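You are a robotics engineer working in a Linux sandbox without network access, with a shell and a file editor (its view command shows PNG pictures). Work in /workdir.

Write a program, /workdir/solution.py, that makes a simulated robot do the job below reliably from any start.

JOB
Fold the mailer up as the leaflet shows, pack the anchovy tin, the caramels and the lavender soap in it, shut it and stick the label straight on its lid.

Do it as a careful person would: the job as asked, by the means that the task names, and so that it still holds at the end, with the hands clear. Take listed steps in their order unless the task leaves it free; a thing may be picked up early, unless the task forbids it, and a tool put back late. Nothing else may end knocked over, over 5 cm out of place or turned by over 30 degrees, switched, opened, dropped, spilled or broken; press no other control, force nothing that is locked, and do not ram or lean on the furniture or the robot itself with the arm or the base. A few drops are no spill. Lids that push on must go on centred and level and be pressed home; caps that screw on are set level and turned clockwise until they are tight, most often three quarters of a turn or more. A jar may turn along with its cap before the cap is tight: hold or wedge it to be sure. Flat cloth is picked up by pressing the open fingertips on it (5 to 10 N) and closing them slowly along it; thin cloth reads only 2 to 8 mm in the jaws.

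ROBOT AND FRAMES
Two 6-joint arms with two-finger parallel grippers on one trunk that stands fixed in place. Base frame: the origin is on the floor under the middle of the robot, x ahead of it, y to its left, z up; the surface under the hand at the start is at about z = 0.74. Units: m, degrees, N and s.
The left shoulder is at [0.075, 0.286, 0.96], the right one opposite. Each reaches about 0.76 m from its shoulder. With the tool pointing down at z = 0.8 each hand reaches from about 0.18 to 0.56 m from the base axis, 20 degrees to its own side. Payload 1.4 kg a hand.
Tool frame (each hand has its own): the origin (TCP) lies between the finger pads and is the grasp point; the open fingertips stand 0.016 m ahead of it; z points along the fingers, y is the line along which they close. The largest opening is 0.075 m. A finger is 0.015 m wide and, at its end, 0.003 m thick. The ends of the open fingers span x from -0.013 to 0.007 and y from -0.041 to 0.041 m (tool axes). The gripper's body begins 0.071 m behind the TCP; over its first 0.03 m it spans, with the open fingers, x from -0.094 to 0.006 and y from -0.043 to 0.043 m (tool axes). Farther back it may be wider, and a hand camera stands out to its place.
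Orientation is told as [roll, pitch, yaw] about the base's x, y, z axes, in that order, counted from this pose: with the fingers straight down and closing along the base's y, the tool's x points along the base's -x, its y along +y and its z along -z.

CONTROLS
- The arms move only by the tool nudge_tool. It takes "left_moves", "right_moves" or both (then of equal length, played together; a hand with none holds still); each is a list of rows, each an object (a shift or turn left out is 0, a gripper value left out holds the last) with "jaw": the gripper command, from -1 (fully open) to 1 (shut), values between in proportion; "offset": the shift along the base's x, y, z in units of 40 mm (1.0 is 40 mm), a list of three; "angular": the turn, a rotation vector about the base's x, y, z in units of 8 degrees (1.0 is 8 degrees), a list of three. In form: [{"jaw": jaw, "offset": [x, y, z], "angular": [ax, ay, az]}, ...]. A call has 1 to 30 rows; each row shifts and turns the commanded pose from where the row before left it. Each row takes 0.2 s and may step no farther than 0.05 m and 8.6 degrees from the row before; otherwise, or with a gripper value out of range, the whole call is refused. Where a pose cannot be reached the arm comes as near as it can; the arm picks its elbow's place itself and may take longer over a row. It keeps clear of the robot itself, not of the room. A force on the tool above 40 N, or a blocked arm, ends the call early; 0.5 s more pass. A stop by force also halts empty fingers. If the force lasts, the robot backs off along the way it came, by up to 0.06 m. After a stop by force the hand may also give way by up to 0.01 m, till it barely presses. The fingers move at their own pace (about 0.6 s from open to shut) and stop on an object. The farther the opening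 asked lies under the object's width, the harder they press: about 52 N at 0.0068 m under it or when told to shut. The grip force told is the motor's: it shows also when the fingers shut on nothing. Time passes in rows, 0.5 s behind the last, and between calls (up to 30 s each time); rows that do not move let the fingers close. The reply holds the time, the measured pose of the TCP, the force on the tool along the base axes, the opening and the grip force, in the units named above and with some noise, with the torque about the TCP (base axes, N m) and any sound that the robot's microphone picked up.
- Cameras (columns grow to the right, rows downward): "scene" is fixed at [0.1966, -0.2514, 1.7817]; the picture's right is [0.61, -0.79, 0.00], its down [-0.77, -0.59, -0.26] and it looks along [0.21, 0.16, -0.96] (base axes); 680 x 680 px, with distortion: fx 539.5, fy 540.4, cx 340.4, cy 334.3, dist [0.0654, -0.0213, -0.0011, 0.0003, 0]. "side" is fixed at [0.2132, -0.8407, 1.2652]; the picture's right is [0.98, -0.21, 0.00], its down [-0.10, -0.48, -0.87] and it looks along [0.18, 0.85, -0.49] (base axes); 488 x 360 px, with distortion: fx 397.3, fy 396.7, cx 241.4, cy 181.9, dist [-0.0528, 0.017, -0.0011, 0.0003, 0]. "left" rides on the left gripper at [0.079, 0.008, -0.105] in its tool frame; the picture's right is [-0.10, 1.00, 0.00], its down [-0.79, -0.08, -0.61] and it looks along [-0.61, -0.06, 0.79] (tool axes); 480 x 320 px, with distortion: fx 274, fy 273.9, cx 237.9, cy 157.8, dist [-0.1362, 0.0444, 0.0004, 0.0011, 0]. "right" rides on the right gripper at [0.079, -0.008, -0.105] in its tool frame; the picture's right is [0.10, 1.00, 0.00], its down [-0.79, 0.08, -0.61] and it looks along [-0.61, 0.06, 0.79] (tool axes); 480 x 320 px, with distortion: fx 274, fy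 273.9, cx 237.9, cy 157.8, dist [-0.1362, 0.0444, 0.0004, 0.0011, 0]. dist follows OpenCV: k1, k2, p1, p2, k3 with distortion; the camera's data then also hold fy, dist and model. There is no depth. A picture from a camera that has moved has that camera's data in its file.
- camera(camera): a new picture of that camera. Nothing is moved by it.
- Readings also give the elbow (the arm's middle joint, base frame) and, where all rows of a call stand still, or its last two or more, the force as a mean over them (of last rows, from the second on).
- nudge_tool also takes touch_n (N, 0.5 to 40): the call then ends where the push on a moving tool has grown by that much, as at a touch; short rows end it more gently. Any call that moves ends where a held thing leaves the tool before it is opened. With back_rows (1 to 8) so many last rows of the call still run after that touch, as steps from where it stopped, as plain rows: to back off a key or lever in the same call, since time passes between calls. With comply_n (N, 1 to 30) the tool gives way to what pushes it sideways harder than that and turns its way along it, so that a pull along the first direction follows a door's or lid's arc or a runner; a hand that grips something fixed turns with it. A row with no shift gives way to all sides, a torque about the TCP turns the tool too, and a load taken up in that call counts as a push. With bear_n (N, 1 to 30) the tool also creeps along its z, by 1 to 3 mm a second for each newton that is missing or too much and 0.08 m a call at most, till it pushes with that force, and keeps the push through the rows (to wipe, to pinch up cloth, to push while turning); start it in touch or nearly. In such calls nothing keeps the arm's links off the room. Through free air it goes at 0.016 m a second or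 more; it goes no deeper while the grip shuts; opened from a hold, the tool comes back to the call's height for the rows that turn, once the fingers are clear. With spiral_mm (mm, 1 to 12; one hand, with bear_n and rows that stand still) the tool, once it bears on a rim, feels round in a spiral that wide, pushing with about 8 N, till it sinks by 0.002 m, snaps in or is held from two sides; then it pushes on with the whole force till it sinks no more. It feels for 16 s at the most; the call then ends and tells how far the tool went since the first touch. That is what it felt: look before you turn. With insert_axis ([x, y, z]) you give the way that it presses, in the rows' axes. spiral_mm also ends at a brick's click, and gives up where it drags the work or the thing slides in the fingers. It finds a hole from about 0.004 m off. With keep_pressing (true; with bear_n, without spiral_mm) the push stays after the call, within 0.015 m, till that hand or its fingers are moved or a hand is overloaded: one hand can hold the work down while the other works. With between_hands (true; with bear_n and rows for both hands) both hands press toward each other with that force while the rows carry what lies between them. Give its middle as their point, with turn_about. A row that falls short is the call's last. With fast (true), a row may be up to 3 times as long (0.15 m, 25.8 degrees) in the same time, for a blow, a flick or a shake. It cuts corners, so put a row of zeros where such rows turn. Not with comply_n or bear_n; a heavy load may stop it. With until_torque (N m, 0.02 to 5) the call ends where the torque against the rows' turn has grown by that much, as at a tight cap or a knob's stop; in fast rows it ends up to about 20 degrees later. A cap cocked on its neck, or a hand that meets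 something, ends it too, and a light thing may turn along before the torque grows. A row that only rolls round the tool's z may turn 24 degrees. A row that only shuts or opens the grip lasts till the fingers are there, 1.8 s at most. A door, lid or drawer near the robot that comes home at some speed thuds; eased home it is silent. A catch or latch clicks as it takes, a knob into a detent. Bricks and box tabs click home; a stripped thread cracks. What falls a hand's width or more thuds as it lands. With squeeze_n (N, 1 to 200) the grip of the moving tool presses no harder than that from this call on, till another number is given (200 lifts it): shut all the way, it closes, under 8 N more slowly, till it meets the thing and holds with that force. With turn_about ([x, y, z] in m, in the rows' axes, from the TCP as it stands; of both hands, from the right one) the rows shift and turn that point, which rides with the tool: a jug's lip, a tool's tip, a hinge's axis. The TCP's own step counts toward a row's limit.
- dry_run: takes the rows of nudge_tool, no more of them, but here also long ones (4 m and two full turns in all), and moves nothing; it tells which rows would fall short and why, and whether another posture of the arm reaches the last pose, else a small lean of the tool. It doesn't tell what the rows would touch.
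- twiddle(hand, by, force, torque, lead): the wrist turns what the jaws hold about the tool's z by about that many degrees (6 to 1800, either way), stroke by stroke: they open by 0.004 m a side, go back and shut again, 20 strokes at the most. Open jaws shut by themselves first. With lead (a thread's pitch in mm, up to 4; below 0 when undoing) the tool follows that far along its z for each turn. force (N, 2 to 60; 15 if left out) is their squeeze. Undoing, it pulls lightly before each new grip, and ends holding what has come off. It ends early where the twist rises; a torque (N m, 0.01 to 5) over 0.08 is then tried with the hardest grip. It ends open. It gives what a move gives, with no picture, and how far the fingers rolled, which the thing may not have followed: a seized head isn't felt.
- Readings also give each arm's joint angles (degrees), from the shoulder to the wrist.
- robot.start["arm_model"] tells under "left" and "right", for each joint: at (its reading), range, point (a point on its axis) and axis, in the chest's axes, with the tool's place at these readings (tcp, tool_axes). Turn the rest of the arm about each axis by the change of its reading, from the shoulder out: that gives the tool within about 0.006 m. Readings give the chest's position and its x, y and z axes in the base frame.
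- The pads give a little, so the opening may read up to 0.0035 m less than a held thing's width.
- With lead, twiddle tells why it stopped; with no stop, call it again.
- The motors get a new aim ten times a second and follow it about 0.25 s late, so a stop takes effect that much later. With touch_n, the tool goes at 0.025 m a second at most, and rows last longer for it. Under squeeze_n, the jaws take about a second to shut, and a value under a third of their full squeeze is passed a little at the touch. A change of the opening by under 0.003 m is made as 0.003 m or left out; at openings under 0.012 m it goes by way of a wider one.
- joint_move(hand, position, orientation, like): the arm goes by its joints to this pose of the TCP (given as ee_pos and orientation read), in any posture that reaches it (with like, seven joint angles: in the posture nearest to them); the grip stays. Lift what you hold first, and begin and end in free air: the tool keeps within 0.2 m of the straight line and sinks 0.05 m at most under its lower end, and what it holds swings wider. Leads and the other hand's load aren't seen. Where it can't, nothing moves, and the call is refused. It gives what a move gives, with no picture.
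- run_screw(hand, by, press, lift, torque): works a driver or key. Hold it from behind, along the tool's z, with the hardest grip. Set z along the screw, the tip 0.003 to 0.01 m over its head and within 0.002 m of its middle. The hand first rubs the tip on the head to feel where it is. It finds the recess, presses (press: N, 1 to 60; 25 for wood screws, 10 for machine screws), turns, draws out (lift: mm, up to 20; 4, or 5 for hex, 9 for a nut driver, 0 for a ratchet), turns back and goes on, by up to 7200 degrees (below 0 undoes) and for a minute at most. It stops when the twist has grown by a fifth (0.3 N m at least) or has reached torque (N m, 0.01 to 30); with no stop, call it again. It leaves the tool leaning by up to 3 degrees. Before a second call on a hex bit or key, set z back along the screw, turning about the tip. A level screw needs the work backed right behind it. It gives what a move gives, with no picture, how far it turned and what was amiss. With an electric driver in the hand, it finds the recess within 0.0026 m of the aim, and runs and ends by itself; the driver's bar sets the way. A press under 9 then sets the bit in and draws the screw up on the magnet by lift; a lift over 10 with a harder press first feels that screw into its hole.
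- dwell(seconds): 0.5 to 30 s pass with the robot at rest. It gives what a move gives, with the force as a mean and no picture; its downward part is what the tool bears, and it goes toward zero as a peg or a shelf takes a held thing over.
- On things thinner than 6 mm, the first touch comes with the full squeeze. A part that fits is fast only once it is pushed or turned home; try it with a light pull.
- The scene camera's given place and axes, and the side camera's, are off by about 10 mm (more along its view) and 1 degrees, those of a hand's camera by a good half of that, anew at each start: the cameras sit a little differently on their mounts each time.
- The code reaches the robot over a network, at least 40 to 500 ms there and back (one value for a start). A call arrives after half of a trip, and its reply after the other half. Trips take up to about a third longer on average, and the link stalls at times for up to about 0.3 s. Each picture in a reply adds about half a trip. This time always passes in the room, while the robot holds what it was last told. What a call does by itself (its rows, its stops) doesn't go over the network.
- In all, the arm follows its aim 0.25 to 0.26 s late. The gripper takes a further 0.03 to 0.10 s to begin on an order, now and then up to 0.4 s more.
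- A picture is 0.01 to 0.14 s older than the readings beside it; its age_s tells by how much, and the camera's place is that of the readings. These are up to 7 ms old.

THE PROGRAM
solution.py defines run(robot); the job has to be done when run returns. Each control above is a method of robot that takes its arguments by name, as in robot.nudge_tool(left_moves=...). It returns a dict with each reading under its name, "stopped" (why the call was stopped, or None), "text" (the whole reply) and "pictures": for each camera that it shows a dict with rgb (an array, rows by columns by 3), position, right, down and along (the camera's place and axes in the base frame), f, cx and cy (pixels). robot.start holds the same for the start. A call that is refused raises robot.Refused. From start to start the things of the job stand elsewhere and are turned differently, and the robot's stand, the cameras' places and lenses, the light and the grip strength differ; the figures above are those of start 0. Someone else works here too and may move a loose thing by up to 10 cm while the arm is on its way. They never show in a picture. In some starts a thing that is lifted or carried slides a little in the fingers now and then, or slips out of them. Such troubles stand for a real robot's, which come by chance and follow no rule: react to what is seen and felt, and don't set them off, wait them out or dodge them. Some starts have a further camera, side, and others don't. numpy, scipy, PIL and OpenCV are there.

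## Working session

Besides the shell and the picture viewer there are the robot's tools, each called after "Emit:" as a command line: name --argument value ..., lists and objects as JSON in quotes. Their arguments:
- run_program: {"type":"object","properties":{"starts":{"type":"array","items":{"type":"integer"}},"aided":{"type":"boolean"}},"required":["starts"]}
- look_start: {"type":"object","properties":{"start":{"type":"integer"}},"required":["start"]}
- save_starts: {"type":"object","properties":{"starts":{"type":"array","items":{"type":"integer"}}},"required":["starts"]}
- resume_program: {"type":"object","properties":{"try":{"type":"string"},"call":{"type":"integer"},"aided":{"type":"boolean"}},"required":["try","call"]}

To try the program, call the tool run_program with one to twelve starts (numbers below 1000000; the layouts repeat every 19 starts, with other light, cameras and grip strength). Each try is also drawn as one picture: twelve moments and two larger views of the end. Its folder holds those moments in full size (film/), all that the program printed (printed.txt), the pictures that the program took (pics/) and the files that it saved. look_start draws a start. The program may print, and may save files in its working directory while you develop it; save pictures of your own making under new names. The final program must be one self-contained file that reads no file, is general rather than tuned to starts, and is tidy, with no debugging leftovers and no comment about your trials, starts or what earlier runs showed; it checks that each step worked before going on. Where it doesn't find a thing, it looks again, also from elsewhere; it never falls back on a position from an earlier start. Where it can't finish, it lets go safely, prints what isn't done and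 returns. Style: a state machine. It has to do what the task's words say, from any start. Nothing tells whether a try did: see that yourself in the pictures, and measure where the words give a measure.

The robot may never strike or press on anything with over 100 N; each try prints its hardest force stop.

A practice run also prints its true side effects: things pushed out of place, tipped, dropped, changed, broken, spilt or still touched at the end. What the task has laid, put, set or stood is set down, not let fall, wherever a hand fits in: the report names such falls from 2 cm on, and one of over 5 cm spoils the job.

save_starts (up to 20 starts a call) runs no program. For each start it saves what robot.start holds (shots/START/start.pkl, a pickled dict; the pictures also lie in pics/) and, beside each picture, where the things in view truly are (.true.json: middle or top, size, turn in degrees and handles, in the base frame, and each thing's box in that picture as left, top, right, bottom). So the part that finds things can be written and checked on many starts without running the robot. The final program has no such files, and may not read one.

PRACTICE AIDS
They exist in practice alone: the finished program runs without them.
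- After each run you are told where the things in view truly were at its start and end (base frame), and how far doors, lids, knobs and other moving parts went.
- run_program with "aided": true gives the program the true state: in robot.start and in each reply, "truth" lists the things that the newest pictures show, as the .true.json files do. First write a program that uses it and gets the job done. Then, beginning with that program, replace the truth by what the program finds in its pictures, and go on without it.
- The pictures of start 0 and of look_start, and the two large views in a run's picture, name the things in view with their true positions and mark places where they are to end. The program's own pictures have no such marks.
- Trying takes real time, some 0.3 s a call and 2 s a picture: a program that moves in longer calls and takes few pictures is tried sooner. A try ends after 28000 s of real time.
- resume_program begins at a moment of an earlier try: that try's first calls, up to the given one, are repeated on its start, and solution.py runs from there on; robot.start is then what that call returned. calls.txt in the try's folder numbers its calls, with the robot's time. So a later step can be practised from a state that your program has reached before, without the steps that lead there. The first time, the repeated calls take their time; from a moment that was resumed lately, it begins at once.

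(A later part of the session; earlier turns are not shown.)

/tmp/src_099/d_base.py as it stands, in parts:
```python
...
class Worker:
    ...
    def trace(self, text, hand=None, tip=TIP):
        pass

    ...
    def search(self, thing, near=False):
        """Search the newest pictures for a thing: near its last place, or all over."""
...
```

```bash
cd /workdir; python - <<'P'
import re,glob
for d in sorted(glob.glob('runs/099_start*')):
    cur=None;out=[]
    for l in open(d+'/trace.txt'):
        if '== ' in l:
            cur=None
            if 'roll the' in l: cur=[re.search(r'\[(\d+)\]',l)[1]+l.split('the ')[1][0]];out.append(cur)
        if cur is None: continue
        m=re.search(r'rolled \[.*?\] ([\d.]+) \w \[.*?\] miss \[(.*?)\]',l)
        if m:
            v=[float(x) for x in m[2].split()];cur.append('%2.0f/%.0f'%((v[1]**2+v[2]**2)**.5,v[0]));op=float(m[1])*1e3
        m=re.search(r'pinched ([\d.]+)',l)
        if m: cur.append('p%.0f'%(float(m[1])*1e3))
        if 'click' in l and 'CLICK' not in cur: cur.append('CLICK')
        if '!!' in l and '!!' not in cur: cur.append('!!')
    for c in out:
        if c[0][-1]=='l': print(d[5:],*c)
P
grep -v "locate\|lags" runs/099_start24/trace.txt | sed -n '/SEE feeder/,$p' | cut -c1-150 | head -40; grep -v "lags" runs/099_start24/trace.txt | sed -n '/pack the anchovy/,$p' | cut -c1-150 | head -40
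```

```text
099_start19 711l  4/2  5/1  4/6  3/6  8/9 11/16 10/17 11/20 !!
099_start19 745l  3/1  2/3  2/1  2/1  2/1  5/4  9/12 11/17 !!
099_start19 779l  2/1  3/4  2/1  1/1  3/2  5/4  9/12 11/18 !!
099_start19 813l  2/-1  2/-0 10/-2 10/-2 15/-3  3/3 11/12 12/16 p9 CLICK p9
099_start20 1296l  2/-1  2/-0  2/3  2/3 11/8 11/12  8/14  9/16 p9 CLICK p9
099_start21 816l  2/-1  3/-1  3/2  4/2 10/7 13/13 10/17 !!
099_start21 849l  3/1  4/1  4/4  9/7  7/7  6/8 15/8 28/2 !!
099_start21 882l  3/1  1/1  1/1  1/-2  3/-3  5/-0  8/8  7/10 p9 p9 CLICK
099_start24 1140l  3/1  4/1  2/4  4/4 11/8 14/14 12/17 !!
099_start24 1173l  3/0  5/3  5/2  9/8  6/8  7/8 15/9 22/17 !!
099_start24 1206l  3/-1  5/0  1/0  2/1  2/1  7/4 11/13 11/16 p9 p9 CLICK
099_start25 698l  2/0  2/4  3/1  2/0  8/2  9/7  8/11  8/12 p9 CLICK p9
099_start27 756l  2/-1  3/-1  2/2  1/2  8/6 14/14 !!
099_start27 795l  2/1  4/2  4/4  8/7  5/7  6/7 15/8 28/-6 !!
099_start27 836l  4/-1  5/3  3/1  3/1  5/0 10/4  9/12 11/16 p9 p10 CLICK
099_start30 688l  3/1  3/1  3/5  3/5  8/8 12/15  9/16 10/18 !!
099_start30 722l  2/-2  2/0  0/-1  1/-1  2/-0  3/2  5/7  8/10 p9 CLICK p9
099_start32 844l  2/2  3/-0  4/1  3/1  6/3 11/10 10/13 10/15 p9 p9 CLICK
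099_start33 742l  2/0  3/1  4/1  3/1  8/4 12/9  9/12  8/16 p9 CLICK p9
099_start34 800l  2/1  2/0  2/4  3/5 11/9 13/15 11/16  9/15 p9 CLICK p9
099_start36 769l  3/-1  4/-0  4/2  4/2 10/5 11/10 10/12 10/15 p8 p9 CLICK
  [58] SEE feeder  446 -409 y-4.1 err -2 7 0.9 4.7s
  [58] search anchovy tin 0.39
  [58] SEE anchovy tin UNSEEN 5.8s
  [58] search caramels 0.39
  [58] SEE caramels UNSEEN 5.7s
  [58] search lavender soap 1.17
  [58] SEE lavender soap  324 -364 y78.1 err -2 6 1.1 6.1s
  [66] search anchovy tin 0.39
  [66] SEE anchovy tin UNSEEN 6.1s
  [66] search caramels 1.06
  [66] SEE caramels  604 205 y107.0 err -9 6 -0.0 6.4s
  [74] search anchovy tin 0.51
  [74] SEE anchovy tin UNSEEN 6.3s
  [82] search anchovy tin 0.59
  [82] SEE anchovy tin UNSEEN 5.9s
  !! not found: anchovy tin ['advance', 'surveying', 'survey', 'seek', 'expect']
While surveying: not found: anchovy tin
  [94] SEE mailer  381 -55 y-11.6 err -6 4 0.4 1.5s
  [97] SEE mailer  381 -54 y-11.6 err -6 5 0.4 0.6s
  [99] SEE mailer  381 -54 y-11.6 err -6 5 0.4 0.6s
  [101] SEE mailer  381 -54 y-11.6 err -6 5 0.4 0.6s
  [103] SEE mailer  380 -54 y-11.6 err -7 5 0.4 0.6s
  [105] SEE mailer  380 -54 y-11.6 err -7 5 0.4 0.6s
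  [107] SEE mailer  380 -54 y-11.6 err -7 5 0.4 0.5s
  [109] SEE mailer  380 -54 y-11.6 err -7 5 0.4 0.4s
  [111] SEE mailer  380 -54 y-11.5 err -7 5 0.5 0.6s
  [116] SEE mailer  380 -54 y-11.5 err -7 5 0.5 0.5s
  [118] SEE mailer  380 -54 y-11.5 err -7 5 0.5 0.4s
  [120] SEE mailer  380 -54 y-11.5 err -7 5 0.5 0.3s
  [122] SEE mailer  380 -54 y-11.6 err -7 5 0.4 0.1s
  [124] SEE mailer  380 -54 y-11.5 err -7 5 0.5 0.1s
  [126] SEE mailer  380 -54 y-11.6 err -7 5 0.4 0.1s
  [128] SEE mailer  380 -54 y-11.6 err -7 5 0.4 0.1s
  [130] SEE mailer  380 -54 y-11.6 err -7 5 0.4 0.1s
  [140] search leaflet 0.37
  [140] search leaflet 0.37
  [140] SEE mailer  380 -54 y-11.5 err -7 5 0.5 0.5s
  [140] SEE feeder  446 -408 y-4.0 err -2 8 1.0 0.1s
  [140] search anchovy tin 0.40
  [140] SEE anchovy tin UNSEEN 1.1s
  [1253] == pack the anchovy tin ('anchovy tin',)
  [1257] locate anchovy tin 31 0.87
  [1257] SEE anchovy tin  631 665 y1.3 err 238 377 76.3 0.1s
  [1257] drag 1 of 6 room 22
  [1258] room l -1
  [1262] locate anchovy tin 29 0.38
  [1262] search anchovy tin 0.44
  [1262] SEE anchovy tin UNSEEN 631 665 y1.3 err 238 377 76.3 0.2s
  !! the anchovy tin has moved ['pack', 'pick', 'fetch', 'drag', 'near_good']
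While working: the anchovy tin has moved
  [1267] room l 78
  [1272] locate mailer 422 0.97
  [1272] SEE mailer  379 7 y-1.1 err -10 8 0.9 LT=90(85) LI=90(94) RI=90(86) 0.3s
  [1272] locate mailer 421 0.97
  [1272] SEE mailer  379 7 y-1.1 err -10 8 0.9 LT=90(85) LI=90(94) RI=90(86) 0.2s
  [1272] locate feeder 90 0.90
  [1272] SEE feeder  444 -405 y-3.7 err -4 11 1.3 0.1s
  [1272] locate anchovy tin 31 0.87
  [1272] SEE anchovy tin  632 665 y0.8 err 239 377 75.8 0.0s
  [1272] locate caramels 67 1.00
  [1272] SEE caramels  600 192 y104.0 err -13 11 1.0 0.1s
  [1272] locate lavender soap 55 0.98
  [1272] SEE lavender soap  322 -361 y79.1 err -4 9 2.1 0.1s
--- snapshot at call 1272
  [1272] rooms [22.]
  [1272] == pack the anchovy tin ('anchovy tin',)
  [1276] locate anchovy tin 30 0.87
  [1276] SEE anchovy tin  632 665 y0.4 err 239 377 75.4 0.0s
  [1276] drag 1 of 6 room 22
  [1277] room l -1
  [1281] locate anchovy tin 28 0.39
  [1281] search anchovy tin 0.43
  [1281] SEE anchovy tin UNSEEN 632 665 y0.4 err 239 377 75.4 0.2s
  !! the anchovy tin has moved ['pack', 'pick', 'fetch', 'drag', 'near_good']
While working: the anchovy tin has moved
END recovering 1281 2249s 20:15 BW=91 FW=91 LBE=90? LFE=90? LIW=94? LOW=90? LWT=85 RBE=90? RFE=90? RIW=86 ROW=90 RWT=94 | 389 -1 741 y-2 t0
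cpu 178s mem 279MB
```

```bash
cd /workdir; ls runs/099_start24/pics | head -30; cat src/c_sight.py | sed -n '1,408p'
```

```text
000_left.json
000_left.png
000_right.json
000_right.png
000_scene.json
000_scene.png
000_side.json
000_side.png
011_scene.json
011_scene.png
012_side.json
012_side.png
013_left.json
013_left.png
014_right.json
014_right.png
015_left.json
015_left.png
018_left.json
018_left.png
020_left.json
020_left.png
023_left.json
023_left.png
025_left.json
025_left.png
028_left.json
028_left.png
030_left.json
030_left.png


# ---------------------------------------------------------------- seeing

class Part:
    """A convex piece of a thing, with marks along its edges at which pictures are measured."""

    def __init__(self, thing, name, outline, thickness, pose=np.eye(4), creases=()):
        self.thing, self.name, self.thickness, self.pose = thing, name, thickness, pose
        outline = outline[cv2.convexHull(outline.astype(np.float32), returnPoints=False)[:, 0]]
        sides = np.roll(outline, -1, 0) - outline
        outward = unit(np.c_[sides[:, 1], -sides[:, 0], 0 * sides[:, 0]])
        cut = [thing == "mailer" and not any(abs((a + side / 2 - p[:2]) @ out[:2]) < 1e-4 for p, out in creases)
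               for a, side in zip(outline, sides)]
        planes = np.r_[[[0, 0, -1, 0], [0, 0, 1, -thickness]], np.c_[outward, -(outward[:, :2] * outline).sum(1)]]
        self.planes, self.cut = np.resize(planes, (10, 4)), np.resize([False, False] + cut, 10)
        self.corners = np.r_[np.c_[outline, [0] * len(outline)], np.c_[outline, [thickness] * len(outline)]]
        marks = [(*(a + unit(side) * along), 0, *out, is_cut) for a, side, out, is_cut in zip(outline, sides, outward, cut)
                 for along in np.linspace(0.005, length(side) - 0.005, int(length(side) / 0.008))]
        self.marks = np.array([m for m in marks if not (name == "lid" and m[0] > 0.205 or name == "front" and abs(m[1]) < 0.014)])


def make_parts():
    parts = [Part("mailer", name, outline, CARD, creases=[p[1:3] for n, p in PANELS.items() if p[0] and name in (n, p[0])])
             for name, (_, _, _, outline) in PANELS.items()]
    parts += [Part(name, name, rectangle(*good["size"][:2]), good["size"][2]) for name, good in GOODS.items()]
    parts += [Part("feeder", "block", FEEDER, FEEDER_TOP - 0.002), Part("feeder", "label", LABEL, 0.0002, frame(FEEDER_TOP * UP))]
    parts += [Part("label", "label", LABEL, 0.0002)]
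    return parts + [Part("leaflet", "drawing", rectangle(0.046, 0.064) + [up, y], 0.0002, LEAFLET)
                    for up in (0.066, 0.195) for y in np.linspace(-0.157, 0.157, 5)]


PARTS = make_parts()
# For each thing: weights on red, green, blue and a constant that all give more than zero on it,
# weights that make it stand out from what is around it, and the least step that these make at its edge.
COLOURS = {
    "mailer": ([[-1.8, 0, 1, -0.06], [0, -1.22, 1, -0.03]], [-0.25, -0.75, 1], 0.13),
    "anchovy tin": ([[1, 0, -1.7, -0.1], [-0.62, 1, 0, 0]], [0.5, 0.5, -1], 0.2),
    "caramels": ([[1, -1.55, 0, -0.08], [1, 0, -1.4, 0]], [1, -1, 0], 0.2),
    "lavender soap": ([[0, -1.17, 1, -0.05], [1, -0.97, 0, 0]], [0.5, -1, 0.5], 0.1),
    "feeder": ([[-1, -1, -1, 2.1], [1.9, 0, -1, 0.05], [-1, 0, 0.98, 0]], [1, 0, 0], 0.25),
    "label": ([[1, 0, 0, -0.6]], [1, 0, 0], 0.25),
    "leaflet": ([[-1.14, 0, 1, -0.02], [0, -1.04, 1, 0]], [-1, 0, 1], 0.1),
}
TEAL = [[-1.35, 1, 0, -0.03], [0, 1, -0.8, 0], [-1.35, 0, 1, 0]]
GRID = 0.003


def twist(point, axis):
    """Velocity at the origin and spin of a turn about an axis through a point."""
    return np.concatenate([np.cross(point, axis), axis], -1)


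def cast(origin, rays, planes):
    """For each ray, the first part that it meets (-1 for none) and the plane of that part."""
    slope = (rays.astype(np.float32) @ planes[..., :3].reshape(-1, 3).T.astype(np.float32)).reshape(len(rays), -1, 10)
    way = -(planes @ np.r_[origin, 1]).astype(np.float32) / (slope + np.float32(1e-12))
    entries = np.where(slope < 0, way, -np.inf)
    entry = entries.max(-1)
    entry[(entry > np.where(slope < 0, np.inf, way).min(-1)) | (entry < 0)] = np.inf
    each, first = np.arange(len(rays)), entry.argmin(1)
    return np.where(np.isfinite(entry[each, first]), first, -1), entries[each, first].argmax(-1)


class View:
    """A picture in which the table has its true colour, with what the robot hides in it."""

    def __init__(self, camera, picture, hands):
        self.camera, self.size = camera, np.array(picture["rgb"].shape[1::-1])
        self.focal, self.middle = np.array([picture["f"], picture["fy"]]), np.array([picture["cx"], picture["cy"]])
        self.dist = np.array(picture["dist"], float)
        axes = Rotation.from_matrix(np.transpose([picture[k] for k in ("right", "down", "along")])).as_matrix()
        self.told = frame(picture["position"], axes)
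        if camera in HANDS:
            arm = hands[camera]
            self.joints, self.mount = (arm.q, arm.weight(arm.q), arm.play), inverse(arm.chain(arm.q)[0]) @ self.told
        rgb = picture["rgb"].astype(np.float32)
        table = self.sample(rgb, self.pixels(self.told, plane(0.3, 0.65, -0.55, 0.55, TABLE, 0.008))).reshape(-1, 3)
        table = table[(table.max(1) < 1.5 * table.min(1)) & (table.min(1) > 80)]
        table = np.percentile(table, 60, axis=0) if len(table) > 40 else np.array([190, 181, 167])
        self.rgb = rgb * np.float32([1.05, 1.0, 0.92] / table)
        self.hidden, self.shades = np.zeros(rgb.shape[:2], np.float32), {}

    def pixels(self, pose, points):
        local = (points - pose[:3, 3]) @ pose[:3, :3]
        x, y = np.moveaxis(local[..., :2] / np.maximum(local[..., 2:], 1e-3), -1, 0)
        k1, k2, p1, p2, k3 = self.dist
        r2 = x * x + y * y
        swell = 1 + r2 * (k1 + r2 * (k2 + r2 * k3))
        bent = np.stack([x * swell + 2 * p1 * x * y + p2 * (r2 + 2 * x * x), y * swell + p1 * (r2 + 2 * y * y) + 2 * p2 * x * y], -1)
        return np.where((r2 < 2.8)[..., None] & (local[..., 2:] > 0.01), bent * self.focal + self.middle, -999.0)

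    def rays(self, pose, pixels):
        flat = cv2.undistortPoints(((pixels - self.middle) / self.focal).reshape(-1, 1, 2), np.eye(3), self.dist)[:, 0]
        return np.c_[flat, np.ones(len(flat))] @ pose[:3, :3].T

    @staticmethod
    def sample(image, pixels, outside=0.0):
        return cv2.remap(image, pixels.astype(np.float32), None, cv2.INTER_LINEAR, borderValue=(outside,) * 3)

    def hide(self, pose, balls, radii):
        for ball, radius, pixel in zip(balls - pose[:3, 3], radii, self.pixels(pose, balls)):
            if pixel[0] > -900 and length(ball) > radius + 0.03:
                size = self.focal[0] * radius * length(ball) / (ball @ pose[:3, 2]) ** 2
                cv2.circle(self.hidden, (int(pixel[0]), int(pixel[1])), int(size + 3), 1.0, -1)

    def clear(self, pixels):
        return (self.sample(self.hidden, pixels[None], 1.0)[0] < 0.01) & ((pixels > 4) & (pixels < self.size - 5)).all(1)

    def coloured(self, tests):
        tests = np.array(tests, np.float32)
        return (self.rgb @ tests[:, :3].T + tests[:, 3] > 0).all(-1).astype(np.float32)

    def edges(self, thing, pixels, across, thin, reach):
        """How far along its normal the nearest edge, or thin line, lies from each pixel; NaN if none is within reach."""
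        _, weights, least = COLOURS[thing]
        if thing not in self.shades:
            self.shades[thing] = self.rgb @ np.float32(weights)
        steps = np.arange(-int(reach.max()) - 4, int(reach.max()) + 4.1, 0.5)
        lines, along = pixels[:, None] + steps[:, None] * across[:, None], across[:, None, ::-1] * [1, -1]
        shade = sum(self.sample(self.shades[thing], lines + k * along, np.nan) for k in (-1.3, 0, 1.3)) / 3

        def at(k):
            return shade[:, 6 + k:shade.shape[1] - 6 + k]

        thin, steps = thin[:, None], steps[7:-7]
        strength = np.where(thin, (at(-5) + at(5)) / 2 - at(0), at(-2) - at(2))
        real = np.where(thin, np.minimum(at(-6), at(6)) - at(0) > 0.6 * least,
                        (at(-5) - at(5) > least) & (at(5) < 0.6 * at(-5)) & (strength > 0.3 * (at(-5) - at(5))))
        before, peak, after = strength[:, :-2], strength[:, 1:-1], strength[:, 2:]
        distance = np.where(real[:, 1:-1] & (peak >= before) & (peak > after), abs(steps), np.inf)
        best = np.arange(len(pixels)), distance.argmin(1)
        offset = steps[best[1]] + 0.25 * (before - after)[best] / np.minimum((before + after - 2 * peak)[best], -1e-6)
        found = distance[best] <= reach
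        return np.where(found & self.clear(pixels + np.where(found, offset, 0)[:, None] * across), offset, np.nan)


def plane(near, far, right, left, height, step=GRID):
    """A grid of points on a level plane."""
    x, y = np.meshgrid(np.arange(near, far, step), np.arange(right, left, step), indexing="ij")
    return np.stack([x, y, np.full(x.shape, height)], -1)


def spans(sizes):
    ends = np.cumsum(list(sizes.values()))
    return {name: slice(end - size, end) for (name, size), end in zip(sizes.items(), ends)}


# What is estimated: the errors of arms and cameras and the places of things, which last from look to look;
# and for one look, the creases and what else is amiss in each picture (pose, and width of edges).
CAMERAS = ("scene", "side") + HANDS
STATE = spans({"left": 36, "right": 36, "scene": 6, "side": 6, **{name: 3 for name in COLOURS}, "creases": len(CREASES),
               **{camera + " picture": 7 for camera in CAMERAS}})
LASTING, WHOLE = STATE["creases"].start, STATE["right picture"].stop
PICTURE_DOUBT = {camera: [0.0003] * 3 + [0.003 if camera in HANDS else 0.0001] * 3 + [0.3] for camera in CAMERAS}


class Sight:
    """Keeps track of where the things are, and of the errors of arms and cameras, by fitting edges to pictures."""

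    def __init__(self, hands):
        self.hands = hands
        self.cameras = [c for c in CAMERAS if c in hands.robot.start["pictures"]]
        self.state = np.zeros(WHOLE)
        sizes = np.r_[ERROR_SIZES, ERROR_SIZES, ([0.012] * 3 + [0.014] * 3) * 2, [0.01] * 3 * len(COLOURS)]
        self.doubt = np.diag(sizes ** 2)
        self.heights = {}  # of the things that are known and lie still
        self.root = "floor"  # the panel that lies on the table

    def pose(self, thing, state=None):
        x, y, yaw = (self.state if state is None else state)[STATE[thing]]
        return frame([x, y, self.heights[thing]], turn(yaw * UP))

    def suppose(self, thing, pose, shift=0.0, swing=0.0):
        """Take a thing to have gone to a pose, give or take a shift and a swing in degrees."""
        span = STATE[thing]
        self.state[span], self.heights[thing] = (pose[0, 3], pose[1, 3], np.radians(heading(pose))), pose[2, 3]
        self.doubt[span, span] += np.diag([shift, shift, np.radians(swing)]) ** 2

    def spread(self, thing):
        return np.sqrt(np.trace(self.doubt[STATE[thing], STATE[thing]][:2, :2]))

    def view(self, camera, picture=None):
        view = View(camera, picture or self.hands.picture(camera), self.hands)
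        pose = self.camera(view, self.state)[0]
        view.hide(pose, np.c_[[0.11] * 21, np.linspace(-0.5, 0.5, 21), [0.83] * 21], [0.055] * 21)
        for hand, arm in self.hands.arms.items():
            q = arm.q + arm.joint_errors(arm.errors, arm.q, arm.weight(arm.q), arm.play)
            points = arm.chain(q)[1]
            balls = np.vstack([balls_at(arm, q, arm.opening), place(arm.foot(arm.errors), np.linspace(points[1], points[2], 5))])
            view.hide(pose, balls, np.r_[RADII, [0.05] * 5] + (0.002 if hand == camera else 0.005))
        return view

    def camera(self, view, state):
        """A camera's pose, and the twist that each number of the state gives it."""
        twists, span, own = np.zeros((WHOLE, 6)), STATE[view.camera], STATE[view.camera + " picture"]
        errors = state[span]
        if view.camera in HANDS:
            arm, (q, weight, play) = self.hands[view.camera], view.joints
            pose = arm.true_pose(errors, *view.joints) @ view.mount @ frame(errors[30:33], turn(errors[33:]))
            joints = twist(*arm.chain(q + arm.joint_errors(errors, *view.joints))[1:])
            twists[span][:30] = np.vstack([joints * np.reshape(k, (-1, 1)) for k in (1, q - arm.middle, weight, play)] + [np.eye(6)])
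        else:
            pose = view.told @ frame(errors[:3], turn(errors[3:]))
        pose = pose @ frame(state[own][:3], turn(state[own][3:6]))
        twists[span][-6:] = twists[own][:6] = np.vstack([np.c_[pose[:3, :3].T, np.zeros((3, 3))], twist(pose[:3, 3], pose[:3, :3].T)])
        return pose, twists

    def parts(self, state):
        """The parts that lie still, their poses, and the twist that each number of the state gives them."""
        parts = [part for part in PARTS if part.thing in self.heights and part.thing != "leaflet"]
        things = {name: self.pose(name, state) for name in self.heights}
        panels = folded(dict(zip(CREASES, np.degrees(state[STATE["creases"]]))))
        base = things.get("mailer", np.eye(4)) @ inverse(panels[self.root])
        poses = np.array([base @ panels[p.name] if p.thing == "mailer" else things[p.thing] @ p.pose for p in parts])
        creases = np.array([twist(place(base @ panels[c], PANELS[c][1]), (base @ panels[c])[:3, :3] @ np.cross(PANELS[c][2], UP))
                            for c in CREASES])
        twists = np.zeros((len(parts), WHOLE, 6))
        for part, own in zip(parts, twists):
            own[STATE[part.thing]] = np.eye(6)[0], np.eye(6)[1], twist(things[part.thing][:3, 3], UP)
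            if part.thing == "mailer":
                own[STATE["creases"]] = creases * [[(c in hinges(part.name)) - (c in hinges(self.root))] for c in CREASES]
        return parts, poses, twists

    def marks(self, view, state, placed, wanted):
        """The marks of the wanted parts that a picture should show as an edge of their colour, or as a thin line in it."""
        (parts, poses, twists), (camera, camera_twists) = placed, self.camera(view, state)
        found = []
        for k, (part, pose) in enumerate(zip(parts, poses)):
            if wanted(part):
                eye, points, outward = place(inverse(pose), camera[:3, 3]), part.marks[:, :3], part.marks[:, 3:6]
                facing = ((eye - points) * outward).sum(1) > 0
                near = ~facing if part.thing in GOODS else np.full(len(points), eye[2] > 0)
                found.append(np.c_[place(pose, points + np.outer(near, part.thickness * UP)),
                                   place(pose, points + np.outer(~near, part.thickness * UP)), outward @ pose[:3, :3].T,
                                   np.cross(outward, UP) @ pose[:3, :3].T, facing * part.marks[:, 6], [k] * len(points)])
        found = np.vstack(found)
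        found = found[view.clear(view.pixels(camera, found[:, :3]))]
        if not len(found):
            return None
        points, behind, outward, along, cut, owner = *np.split(found[:, :12], 4, 1), found[:, 12] > 0, found[:, 13].astype(int)
        pixels = view.pixels(camera, points)
        slopes = np.stack([view.pixels(camera, points + step) - pixels for step in 1e-4 * np.eye(3)], 1) / 1e-4
        across = unit(np.einsum("ni,nij->nj", along, slopes))[:, ::-1] * [1, -1]
        pull = np.einsum("nij,nj->ni", slopes, across)
        way = np.sign((pull * outward).sum(1))[:, None]
        across, pull = across * way, pull * way
        width = cut * (pull * (behind - points)).sum(1)
        probes = np.c_[np.tile([-2.5, -0.8, 1.0, 3.0], (len(points), 1)), width / 2, width + 2.5]
        planes = np.array([part.planes @ inverse(pose) for part, pose in zip(parts, poses)])
        met, face = cast(camera[:3, 3], view.rays(camera, pixels[:, None] + probes[..., None] * across[:, None]), planes)
        met, face = met.reshape(probes.shape), face.reshape(probes.shape)
        kinds = np.array([p.thing + " block" * (p.name == "block") for p in parts] + [""])
        tinted = (kinds[met] == kinds[owner, None]) & ~np.array([p.cut for p in parts])[met, face]
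        inside = tinted[:, 0] & tinted[:, 1] & (met[:, 1] == owner)
        thin = inside & (width > 0.7) & (width < 4) & (met[:, 4] == owner) & tinted[:, 5]
        seen = thin | inside & ~tinted[:, 2] & ~tinted[:, 3]
        seen &= (kinds[owner] != "feeder") | (kinds[met[:, 3]] == "feeder block")
        points, pixels = np.where(thin[:, None], (points + behind) / 2, points), pixels + (thin * width / 2)[:, None] * across
        wrench = np.c_[pull, np.cross(points, pull)][seen]
        rows = np.einsum("nkj,nj->nk", twists[owner[seen]], wrench) - wrench @ camera_twists.T
        rows[:, STATE[view.camera + " picture"].stop - 1] = ~thin[seen]
        return {"view": view, "pixels": pixels[seen], "across": across[seen], "thin": thin[seen], "rows": rows,
                "state": state.copy(), "thing": kinds[owner[seen]], "part": np.array([p.name for p in parts])[owner[seen]],
                "noise": np.hypot(0.25, length(pull[seen]) * np.where(kinds[owner[seen]] == "mailer", 0.0004, 0.0008))}

    def misses(self, marks, state, reach):
        """How far from its place at this state each mark is seen."""
        bias = STATE[marks["view"].camera + " picture"].stop - 1
        shift = marks["rows"] @ (state - marks["state"]) + marks["rows"][:, bias] * marks["state"][bias]
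        pixels, misses = marks["pixels"] + shift[:, None] * marks["across"], np.empty(len(shift))
        for thing in set(marks["thing"]):
            own = marks["thing"] == thing
            misses[own] = marks["view"].edges(thing, pixels[own], marks["across"][own], marks["thin"][own], reach[own])
        return misses

    def all_marks(self, views, state, wanted):
        placed = self.parts(state)
        return [m for m in (self.marks(view, state, placed, wanted) for view in views) if m and len(m["rows"])]

    def fit(self, views, things, slack):
        """Fit the state to pictures; slack holds how many degrees each crease may be off.

        Gives the state, its covariance, and for each mark its camera, thing, part and whether the picture agrees.
        """
        first = self.state.copy()
        first[STATE["creases"].stop:] = 0
        prior = np.diag(np.concatenate([np.zeros(LASTING), np.radians(slack)] + [PICTURE_DOUBT[c] for c in CAMERAS]) ** 2)
        prior[:LASTING, :LASTING] = self.doubt
        root, state, doubt = np.linalg.cholesky(prior), first, prior
        for k in range(9):
            if k in (0, 2, 4, 6):
                marks = self.all_marks(views, state, lambda part: part.thing in things and part.name != "block")
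                if not marks:
                    return first, prior, []
                rows, noise = (np.concatenate([m[key] for m in marks]) for key in ("rows", "noise"))
                scaled = rows @ root
                widest = length(scaled)
            spread = np.maximum(np.sqrt(((rows @ doubt) * rows).sum(1)), widest * 0.55 ** k * (k < 7))
            reach = np.split(np.minimum(2.5 * spread + 2.5, 45), np.cumsum([len(m["rows"]) for m in marks])[:-1])
            misses = np.concatenate([self.misses(m, state, r) for m, r in zip(marks, reach)])
            seen, misses = np.isfinite(misses), np.nan_to_num(misses)
            target = misses + rows @ (state - first)
            for scale in (1.0, 0.5, 0.25):
                size = np.hypot(noise, 0.7 * scale * spread * (k < 7))
                weights = seen / (1 + (misses / (2 * size)) ** 2) ** 2 / (5 * size ** 2)
                inner = np.linalg.inv(np.eye(WHOLE) + (scaled.T * weights) @ scaled)
                state = first + root @ inner @ (scaled.T @ (weights * target))
                misses = target - rows @ (state - first)
            doubt = root @ inner @ root.T
        agreed = seen & (abs(misses) < 0.6 + 2.5 * noise)
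        labels = [(m["view"].camera, thing, part) for m in marks for thing, part in zip(m["thing"], m["part"])]
        return state, doubt, [(*label, ok) for label, ok in zip(labels, agreed)]

    def accept(self, state, doubt):
        self.state, self.doubt = state, doubt[:LASTING, :LASTING].copy()
        for hand, arm in self.hands.arms.items():
            arm.recalibrate(state[STATE[hand]].copy())

    def scan(self, views, creases, angles, step, panel):
        """For each of these angles of some creases, how well the pictures agree with a panel and those that hang on it."""
        scores, spots = [], [STATE["creases"].start + CREASES.index(c) for c in creases]
        for angle in angles:
            state, score = self.state.copy(), 0.0
            state[spots], state[STATE["creases"].stop:] = np.radians(angle), 0
            for marks in self.all_marks(views, state, lambda part: part.thing == "mailer" and panel in hinges(part.name) + ["floor"]):
                swing = abs(marks["rows"][:, spots].sum(1)) * np.radians(step)
                score += np.where(np.isfinite(self.misses(marks, state, 1.5 + 2 * marks["noise"] + swing / 2)), 1, -0.6).sum()
            scores.append(score)
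        return np.array(scores)

    def from_above(self, view, tests, grid):
        """A picture laid on a grid: above zero where it has a colour, below where it hasn't, zero where it can't be seen."""
        signs = (2 * view.coloured(tests) - 0.6) * (1 - view.hidden)
        return view.sample(signs, view.pixels(self.camera(view, self.state)[0], grid))

    def outline(self, view, thing, pose, height):
        """A thing at a pose as a camera would lay it on a level plane: 1 on its colour, -1 round it, else 0."""
        eye, panels = self.camera(view, self.state)[0][:3, 3], folded(dict(zip(CREASES, np.degrees(self.state[STATE["creases"]]))))
        shapes = []
        for part in PARTS:
            if part.thing == thing:
                corners = place(pose @ (panels[part.name] if thing == "mailer" else part.pose), part.corners)
                laid = eye + (corners - eye) * ((eye[2] - height) / np.maximum(eye[2] - corners[:, 2:], 0.4 * (eye[2] - height)))
                shapes.append((np.round((laid - pose[:3, 3])[:, 1::-1] / GRID * 16).astype(np.int32), (thing, part.name) != ("feeder", "label")))
        half = max(abs(shape).max() for shape, _ in shapes) // 16 + 6
        inside, ring = np.zeros((2, 2 * half + 1, 2 * half + 1), np.uint8)
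        for shape, own in shapes:
            cv2.fillConvexPoly(inside, cv2.convexHull(shape + 16 * half), int(own), shift=4)
            cv2.fillConvexPoly(ring, cv2.convexHull(shape + 16 * half), 1, shift=4)
        return 2.0 * np.float32(inside) - cv2.dilate(ring, np.ones((9, 9), np.uint8)), half

    def find(self, views, thing, area, yaws, height=TABLE):
        """Search an area (near, far, right, left) for a thing. Gives its likeliest pose, and how well it matches."""
        level = height + {"mailer": CARD, "feeder": FEEDER_TOP, "leaflet": 0.0}.get(thing, 0.014)
        border, best = 0.45 if thing in ("mailer", "leaflet") else 0.18, (None, 0.0)
        maps = [self.from_above(view, COLOURS[thing][0], plane(*(np.array(area) + [-border, border] * 2), level)) for view in views]
        margin, middle = round(border / GRID), (np.mean(area[:2]), np.mean(area[2:]))
        for _ in range(2):
            best = (best[0], 0.0)
            for yaw in yaws:
                scores = 0
                for view, signs in zip(views, maps):
                    shape, half = self.outline(view, thing, frame([*middle, height], rz(yaw)), level)
                    shape = np.where(shape > 0, 0.5 / (shape > 0).sum(), shape * 0.5 / (shape < 0).sum()).astype(np.float32)
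                    match = cv2.filter2D(signs, -1, shape, borderType=cv2.BORDER_CONSTANT)
                    scores = scores + np.maximum(match[margin:-margin, margin:-margin], 0) ** 2
                x, y = np.unravel_index(scores.argmax(), scores.shape)
                if np.sqrt(scores[x, y]) > best[1]:
                    best = frame([area[0] + x * GRID, area[2] + y * GRID, height], rz(yaw)), np.sqrt(scores[x, y])
            if best[0] is None:
                break
            middle, yaws = best[0][:2, 3], heading(best[0]) + np.linspace(-1, 1, 9) * (yaws[1] - yaws[0])
        return best

    def table_edges(self, view):
        """The near and side edges of the table that show by their teal border, each as a normal into the table and its offset."""
        edges = []
        for facing, area in ((0, (0.1, 0.42, -0.6, 0.6)), (90, (0.15, 0.85, -0.9, -0.35)), (-90, (0.15, 0.85, 0.4, 0.95))):
            grid = plane(*area, TABLE)
            teal = grid[self.from_above(view, TEAL, grid) > 0.7]
            normals = [rz(facing + a)[:, 0] for a in np.arange(-12, 12.1, 0.5)]
            counts = np.array([np.convolve(np.histogram(teal @ n, 600, (-300 * GRID, 300 * GRID))[0], np.ones(6), "valid") for n in normals])
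            k, first = np.unravel_index(counts.argmax(), counts.shape)
            if counts.max() > 220:
                edges.append((normals[k], (first - 301) * GRID))
        return edges

    def find_fingertips(self, hand, views):
        """The open fingers are what stays dark in all of a hand's pictures; their tips tell how its camera is mounted."""
        view, span, zoom = views[0], slice(STATE[hand].stop - 6, STATE[hand].stop), 4
        bright = cv2.GaussianBlur(np.max([v.rgb.max(-1) for v in views], 0), (0, 0), 0.7)
        for tip in np.array([[0.0065, -0.039, 0.016], [0.0065, 0.039, 0.016]]):
            def pixel(errors):
                return view.pixels(view.mount @ frame(errors[:3], turn(errors[3:])), tip)

            expected = pixel(self.state[span])
            left, top = np.int32(expected - 36)
            window = cv2.resize(bright[top:top + 100, left:left + 72], None, fx=zoom, fy=zoom)
            dark = window < (np.percentile(window[-20 * zoom:], 15) + np.median(window[:30 * zoom])) / 2
            _, blobs, sizes, _ = cv2.connectedComponentsWithStats(dark.astype(np.uint8))
            down, right = np.nonzero(blobs == 1 + sizes[1:, 4].argmax())
            seen = np.array([right[down < down.min() + 3 * zoom].mean() + 0.5, down.min()]) / zoom - 0.5 + [left, top]
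            rows = np.zeros((2, LASTING))
            rows[:, span] = np.transpose([pixel(self.state[span] + step) - expected for step in 1e-5 * np.eye(6)]) / 1e-5
            gain = self.doubt @ rows.T @ np.linalg.inv(rows @ self.doubt @ rows.T + 0.7 ** 2 * np.eye(2))
            if down.min() > zoom:
                self.accept(self.state + np.pad(gain @ (seen - expected), (0, WHOLE - LASTING)), self.doubt - gain @ rows @ self.doubt)
```

```bash
cd /workdir; ls; ls src dev; wc -l src/*.py; ls runs | tail -15
```

```text
dev
old
pics
runs
shots
solution.py
src
src_v1
start0
dev:
__pycache__
aid.py
all19.sh
an1.py
an2.py
an3.py
an4.py
an5.py
an6.py
an7.py
b1.sh
blk.py
blk2.py
body.py
brief.sh
cal5.pkl
cal5.py
check.py
clk.py
clk2.py
clr.py
coll.py
coll2.py
crop.py
devrun.py
dry.py
dry2.py
ears.py
ed.py
exp_walls.py
facts.py
full.sh
goods.py
goods2.py
hh.pkl
hhfit.pkl
kin.py
lay.py
lay2.py
lg.py
lib_dev.py
lid.py
lk.py
lk2.py
lk3.py
lk_old.py
logv.py
lv.py
mk19.py
mkpairs.py
mont.py
o_back.py
o_ear.py
o_hold.py
o_hold2.py
o_label.py
o_r.py
o_tuck.py
o_tuck2.py
o_wing.py
opt.py
ov.py
pairs.pkl
pry.py
reg.py
reh.py
res.sh
rig.py
rig2.py
rl.sh
rl2.py
rl3.py
rl4.py
show.sh
sl.py
smoke.py
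st.py
t1.py
t10.py
t11.py
t12.py
t13.py
t14.py
t15.py
t16.py
t17.py
t18.py
t2.py
t20.py
t21.py
t22.py
t23.py
t3.py
t30.py
t31.py
t32.py
t33.py
t34.py
t4.py
t40.py
t41.py
t42.py
t5.py
t50.py
t51.py
t52.py
t6.py
t60.py
t61.py
t62.py
t63.py
t7.py
t70.py
t71.py
t8.py
t9.py
tab.py
tipd.py
v1.py
v2.py
v3.py
vis0.py
w19.pkl
wl.py

src:
a_motion.py
b_mailer.py
c_room.py
c_sight.py
d_base.py
e_fold.py
f_pack.py
g_lid.py
h_plan.py
z_job.py
   467 src/a_motion.py
    72 src/b_mailer.py
   124 src/c_room.py
   408 src/c_sight.py
   308 src/d_base.py
   439 src/e_fold.py
   190 src/f_pack.py
   202 src/g_lid.py
   295 src/h_plan.py
   158 src/z_job.py
  2663 total
098_start4
098_start6
098_start7
099_start19
099_start20
099_start21
099_start23
099_start24
099_start25
099_start27
099_start30
099_start32
099_start33
099_start34
099_start36
```

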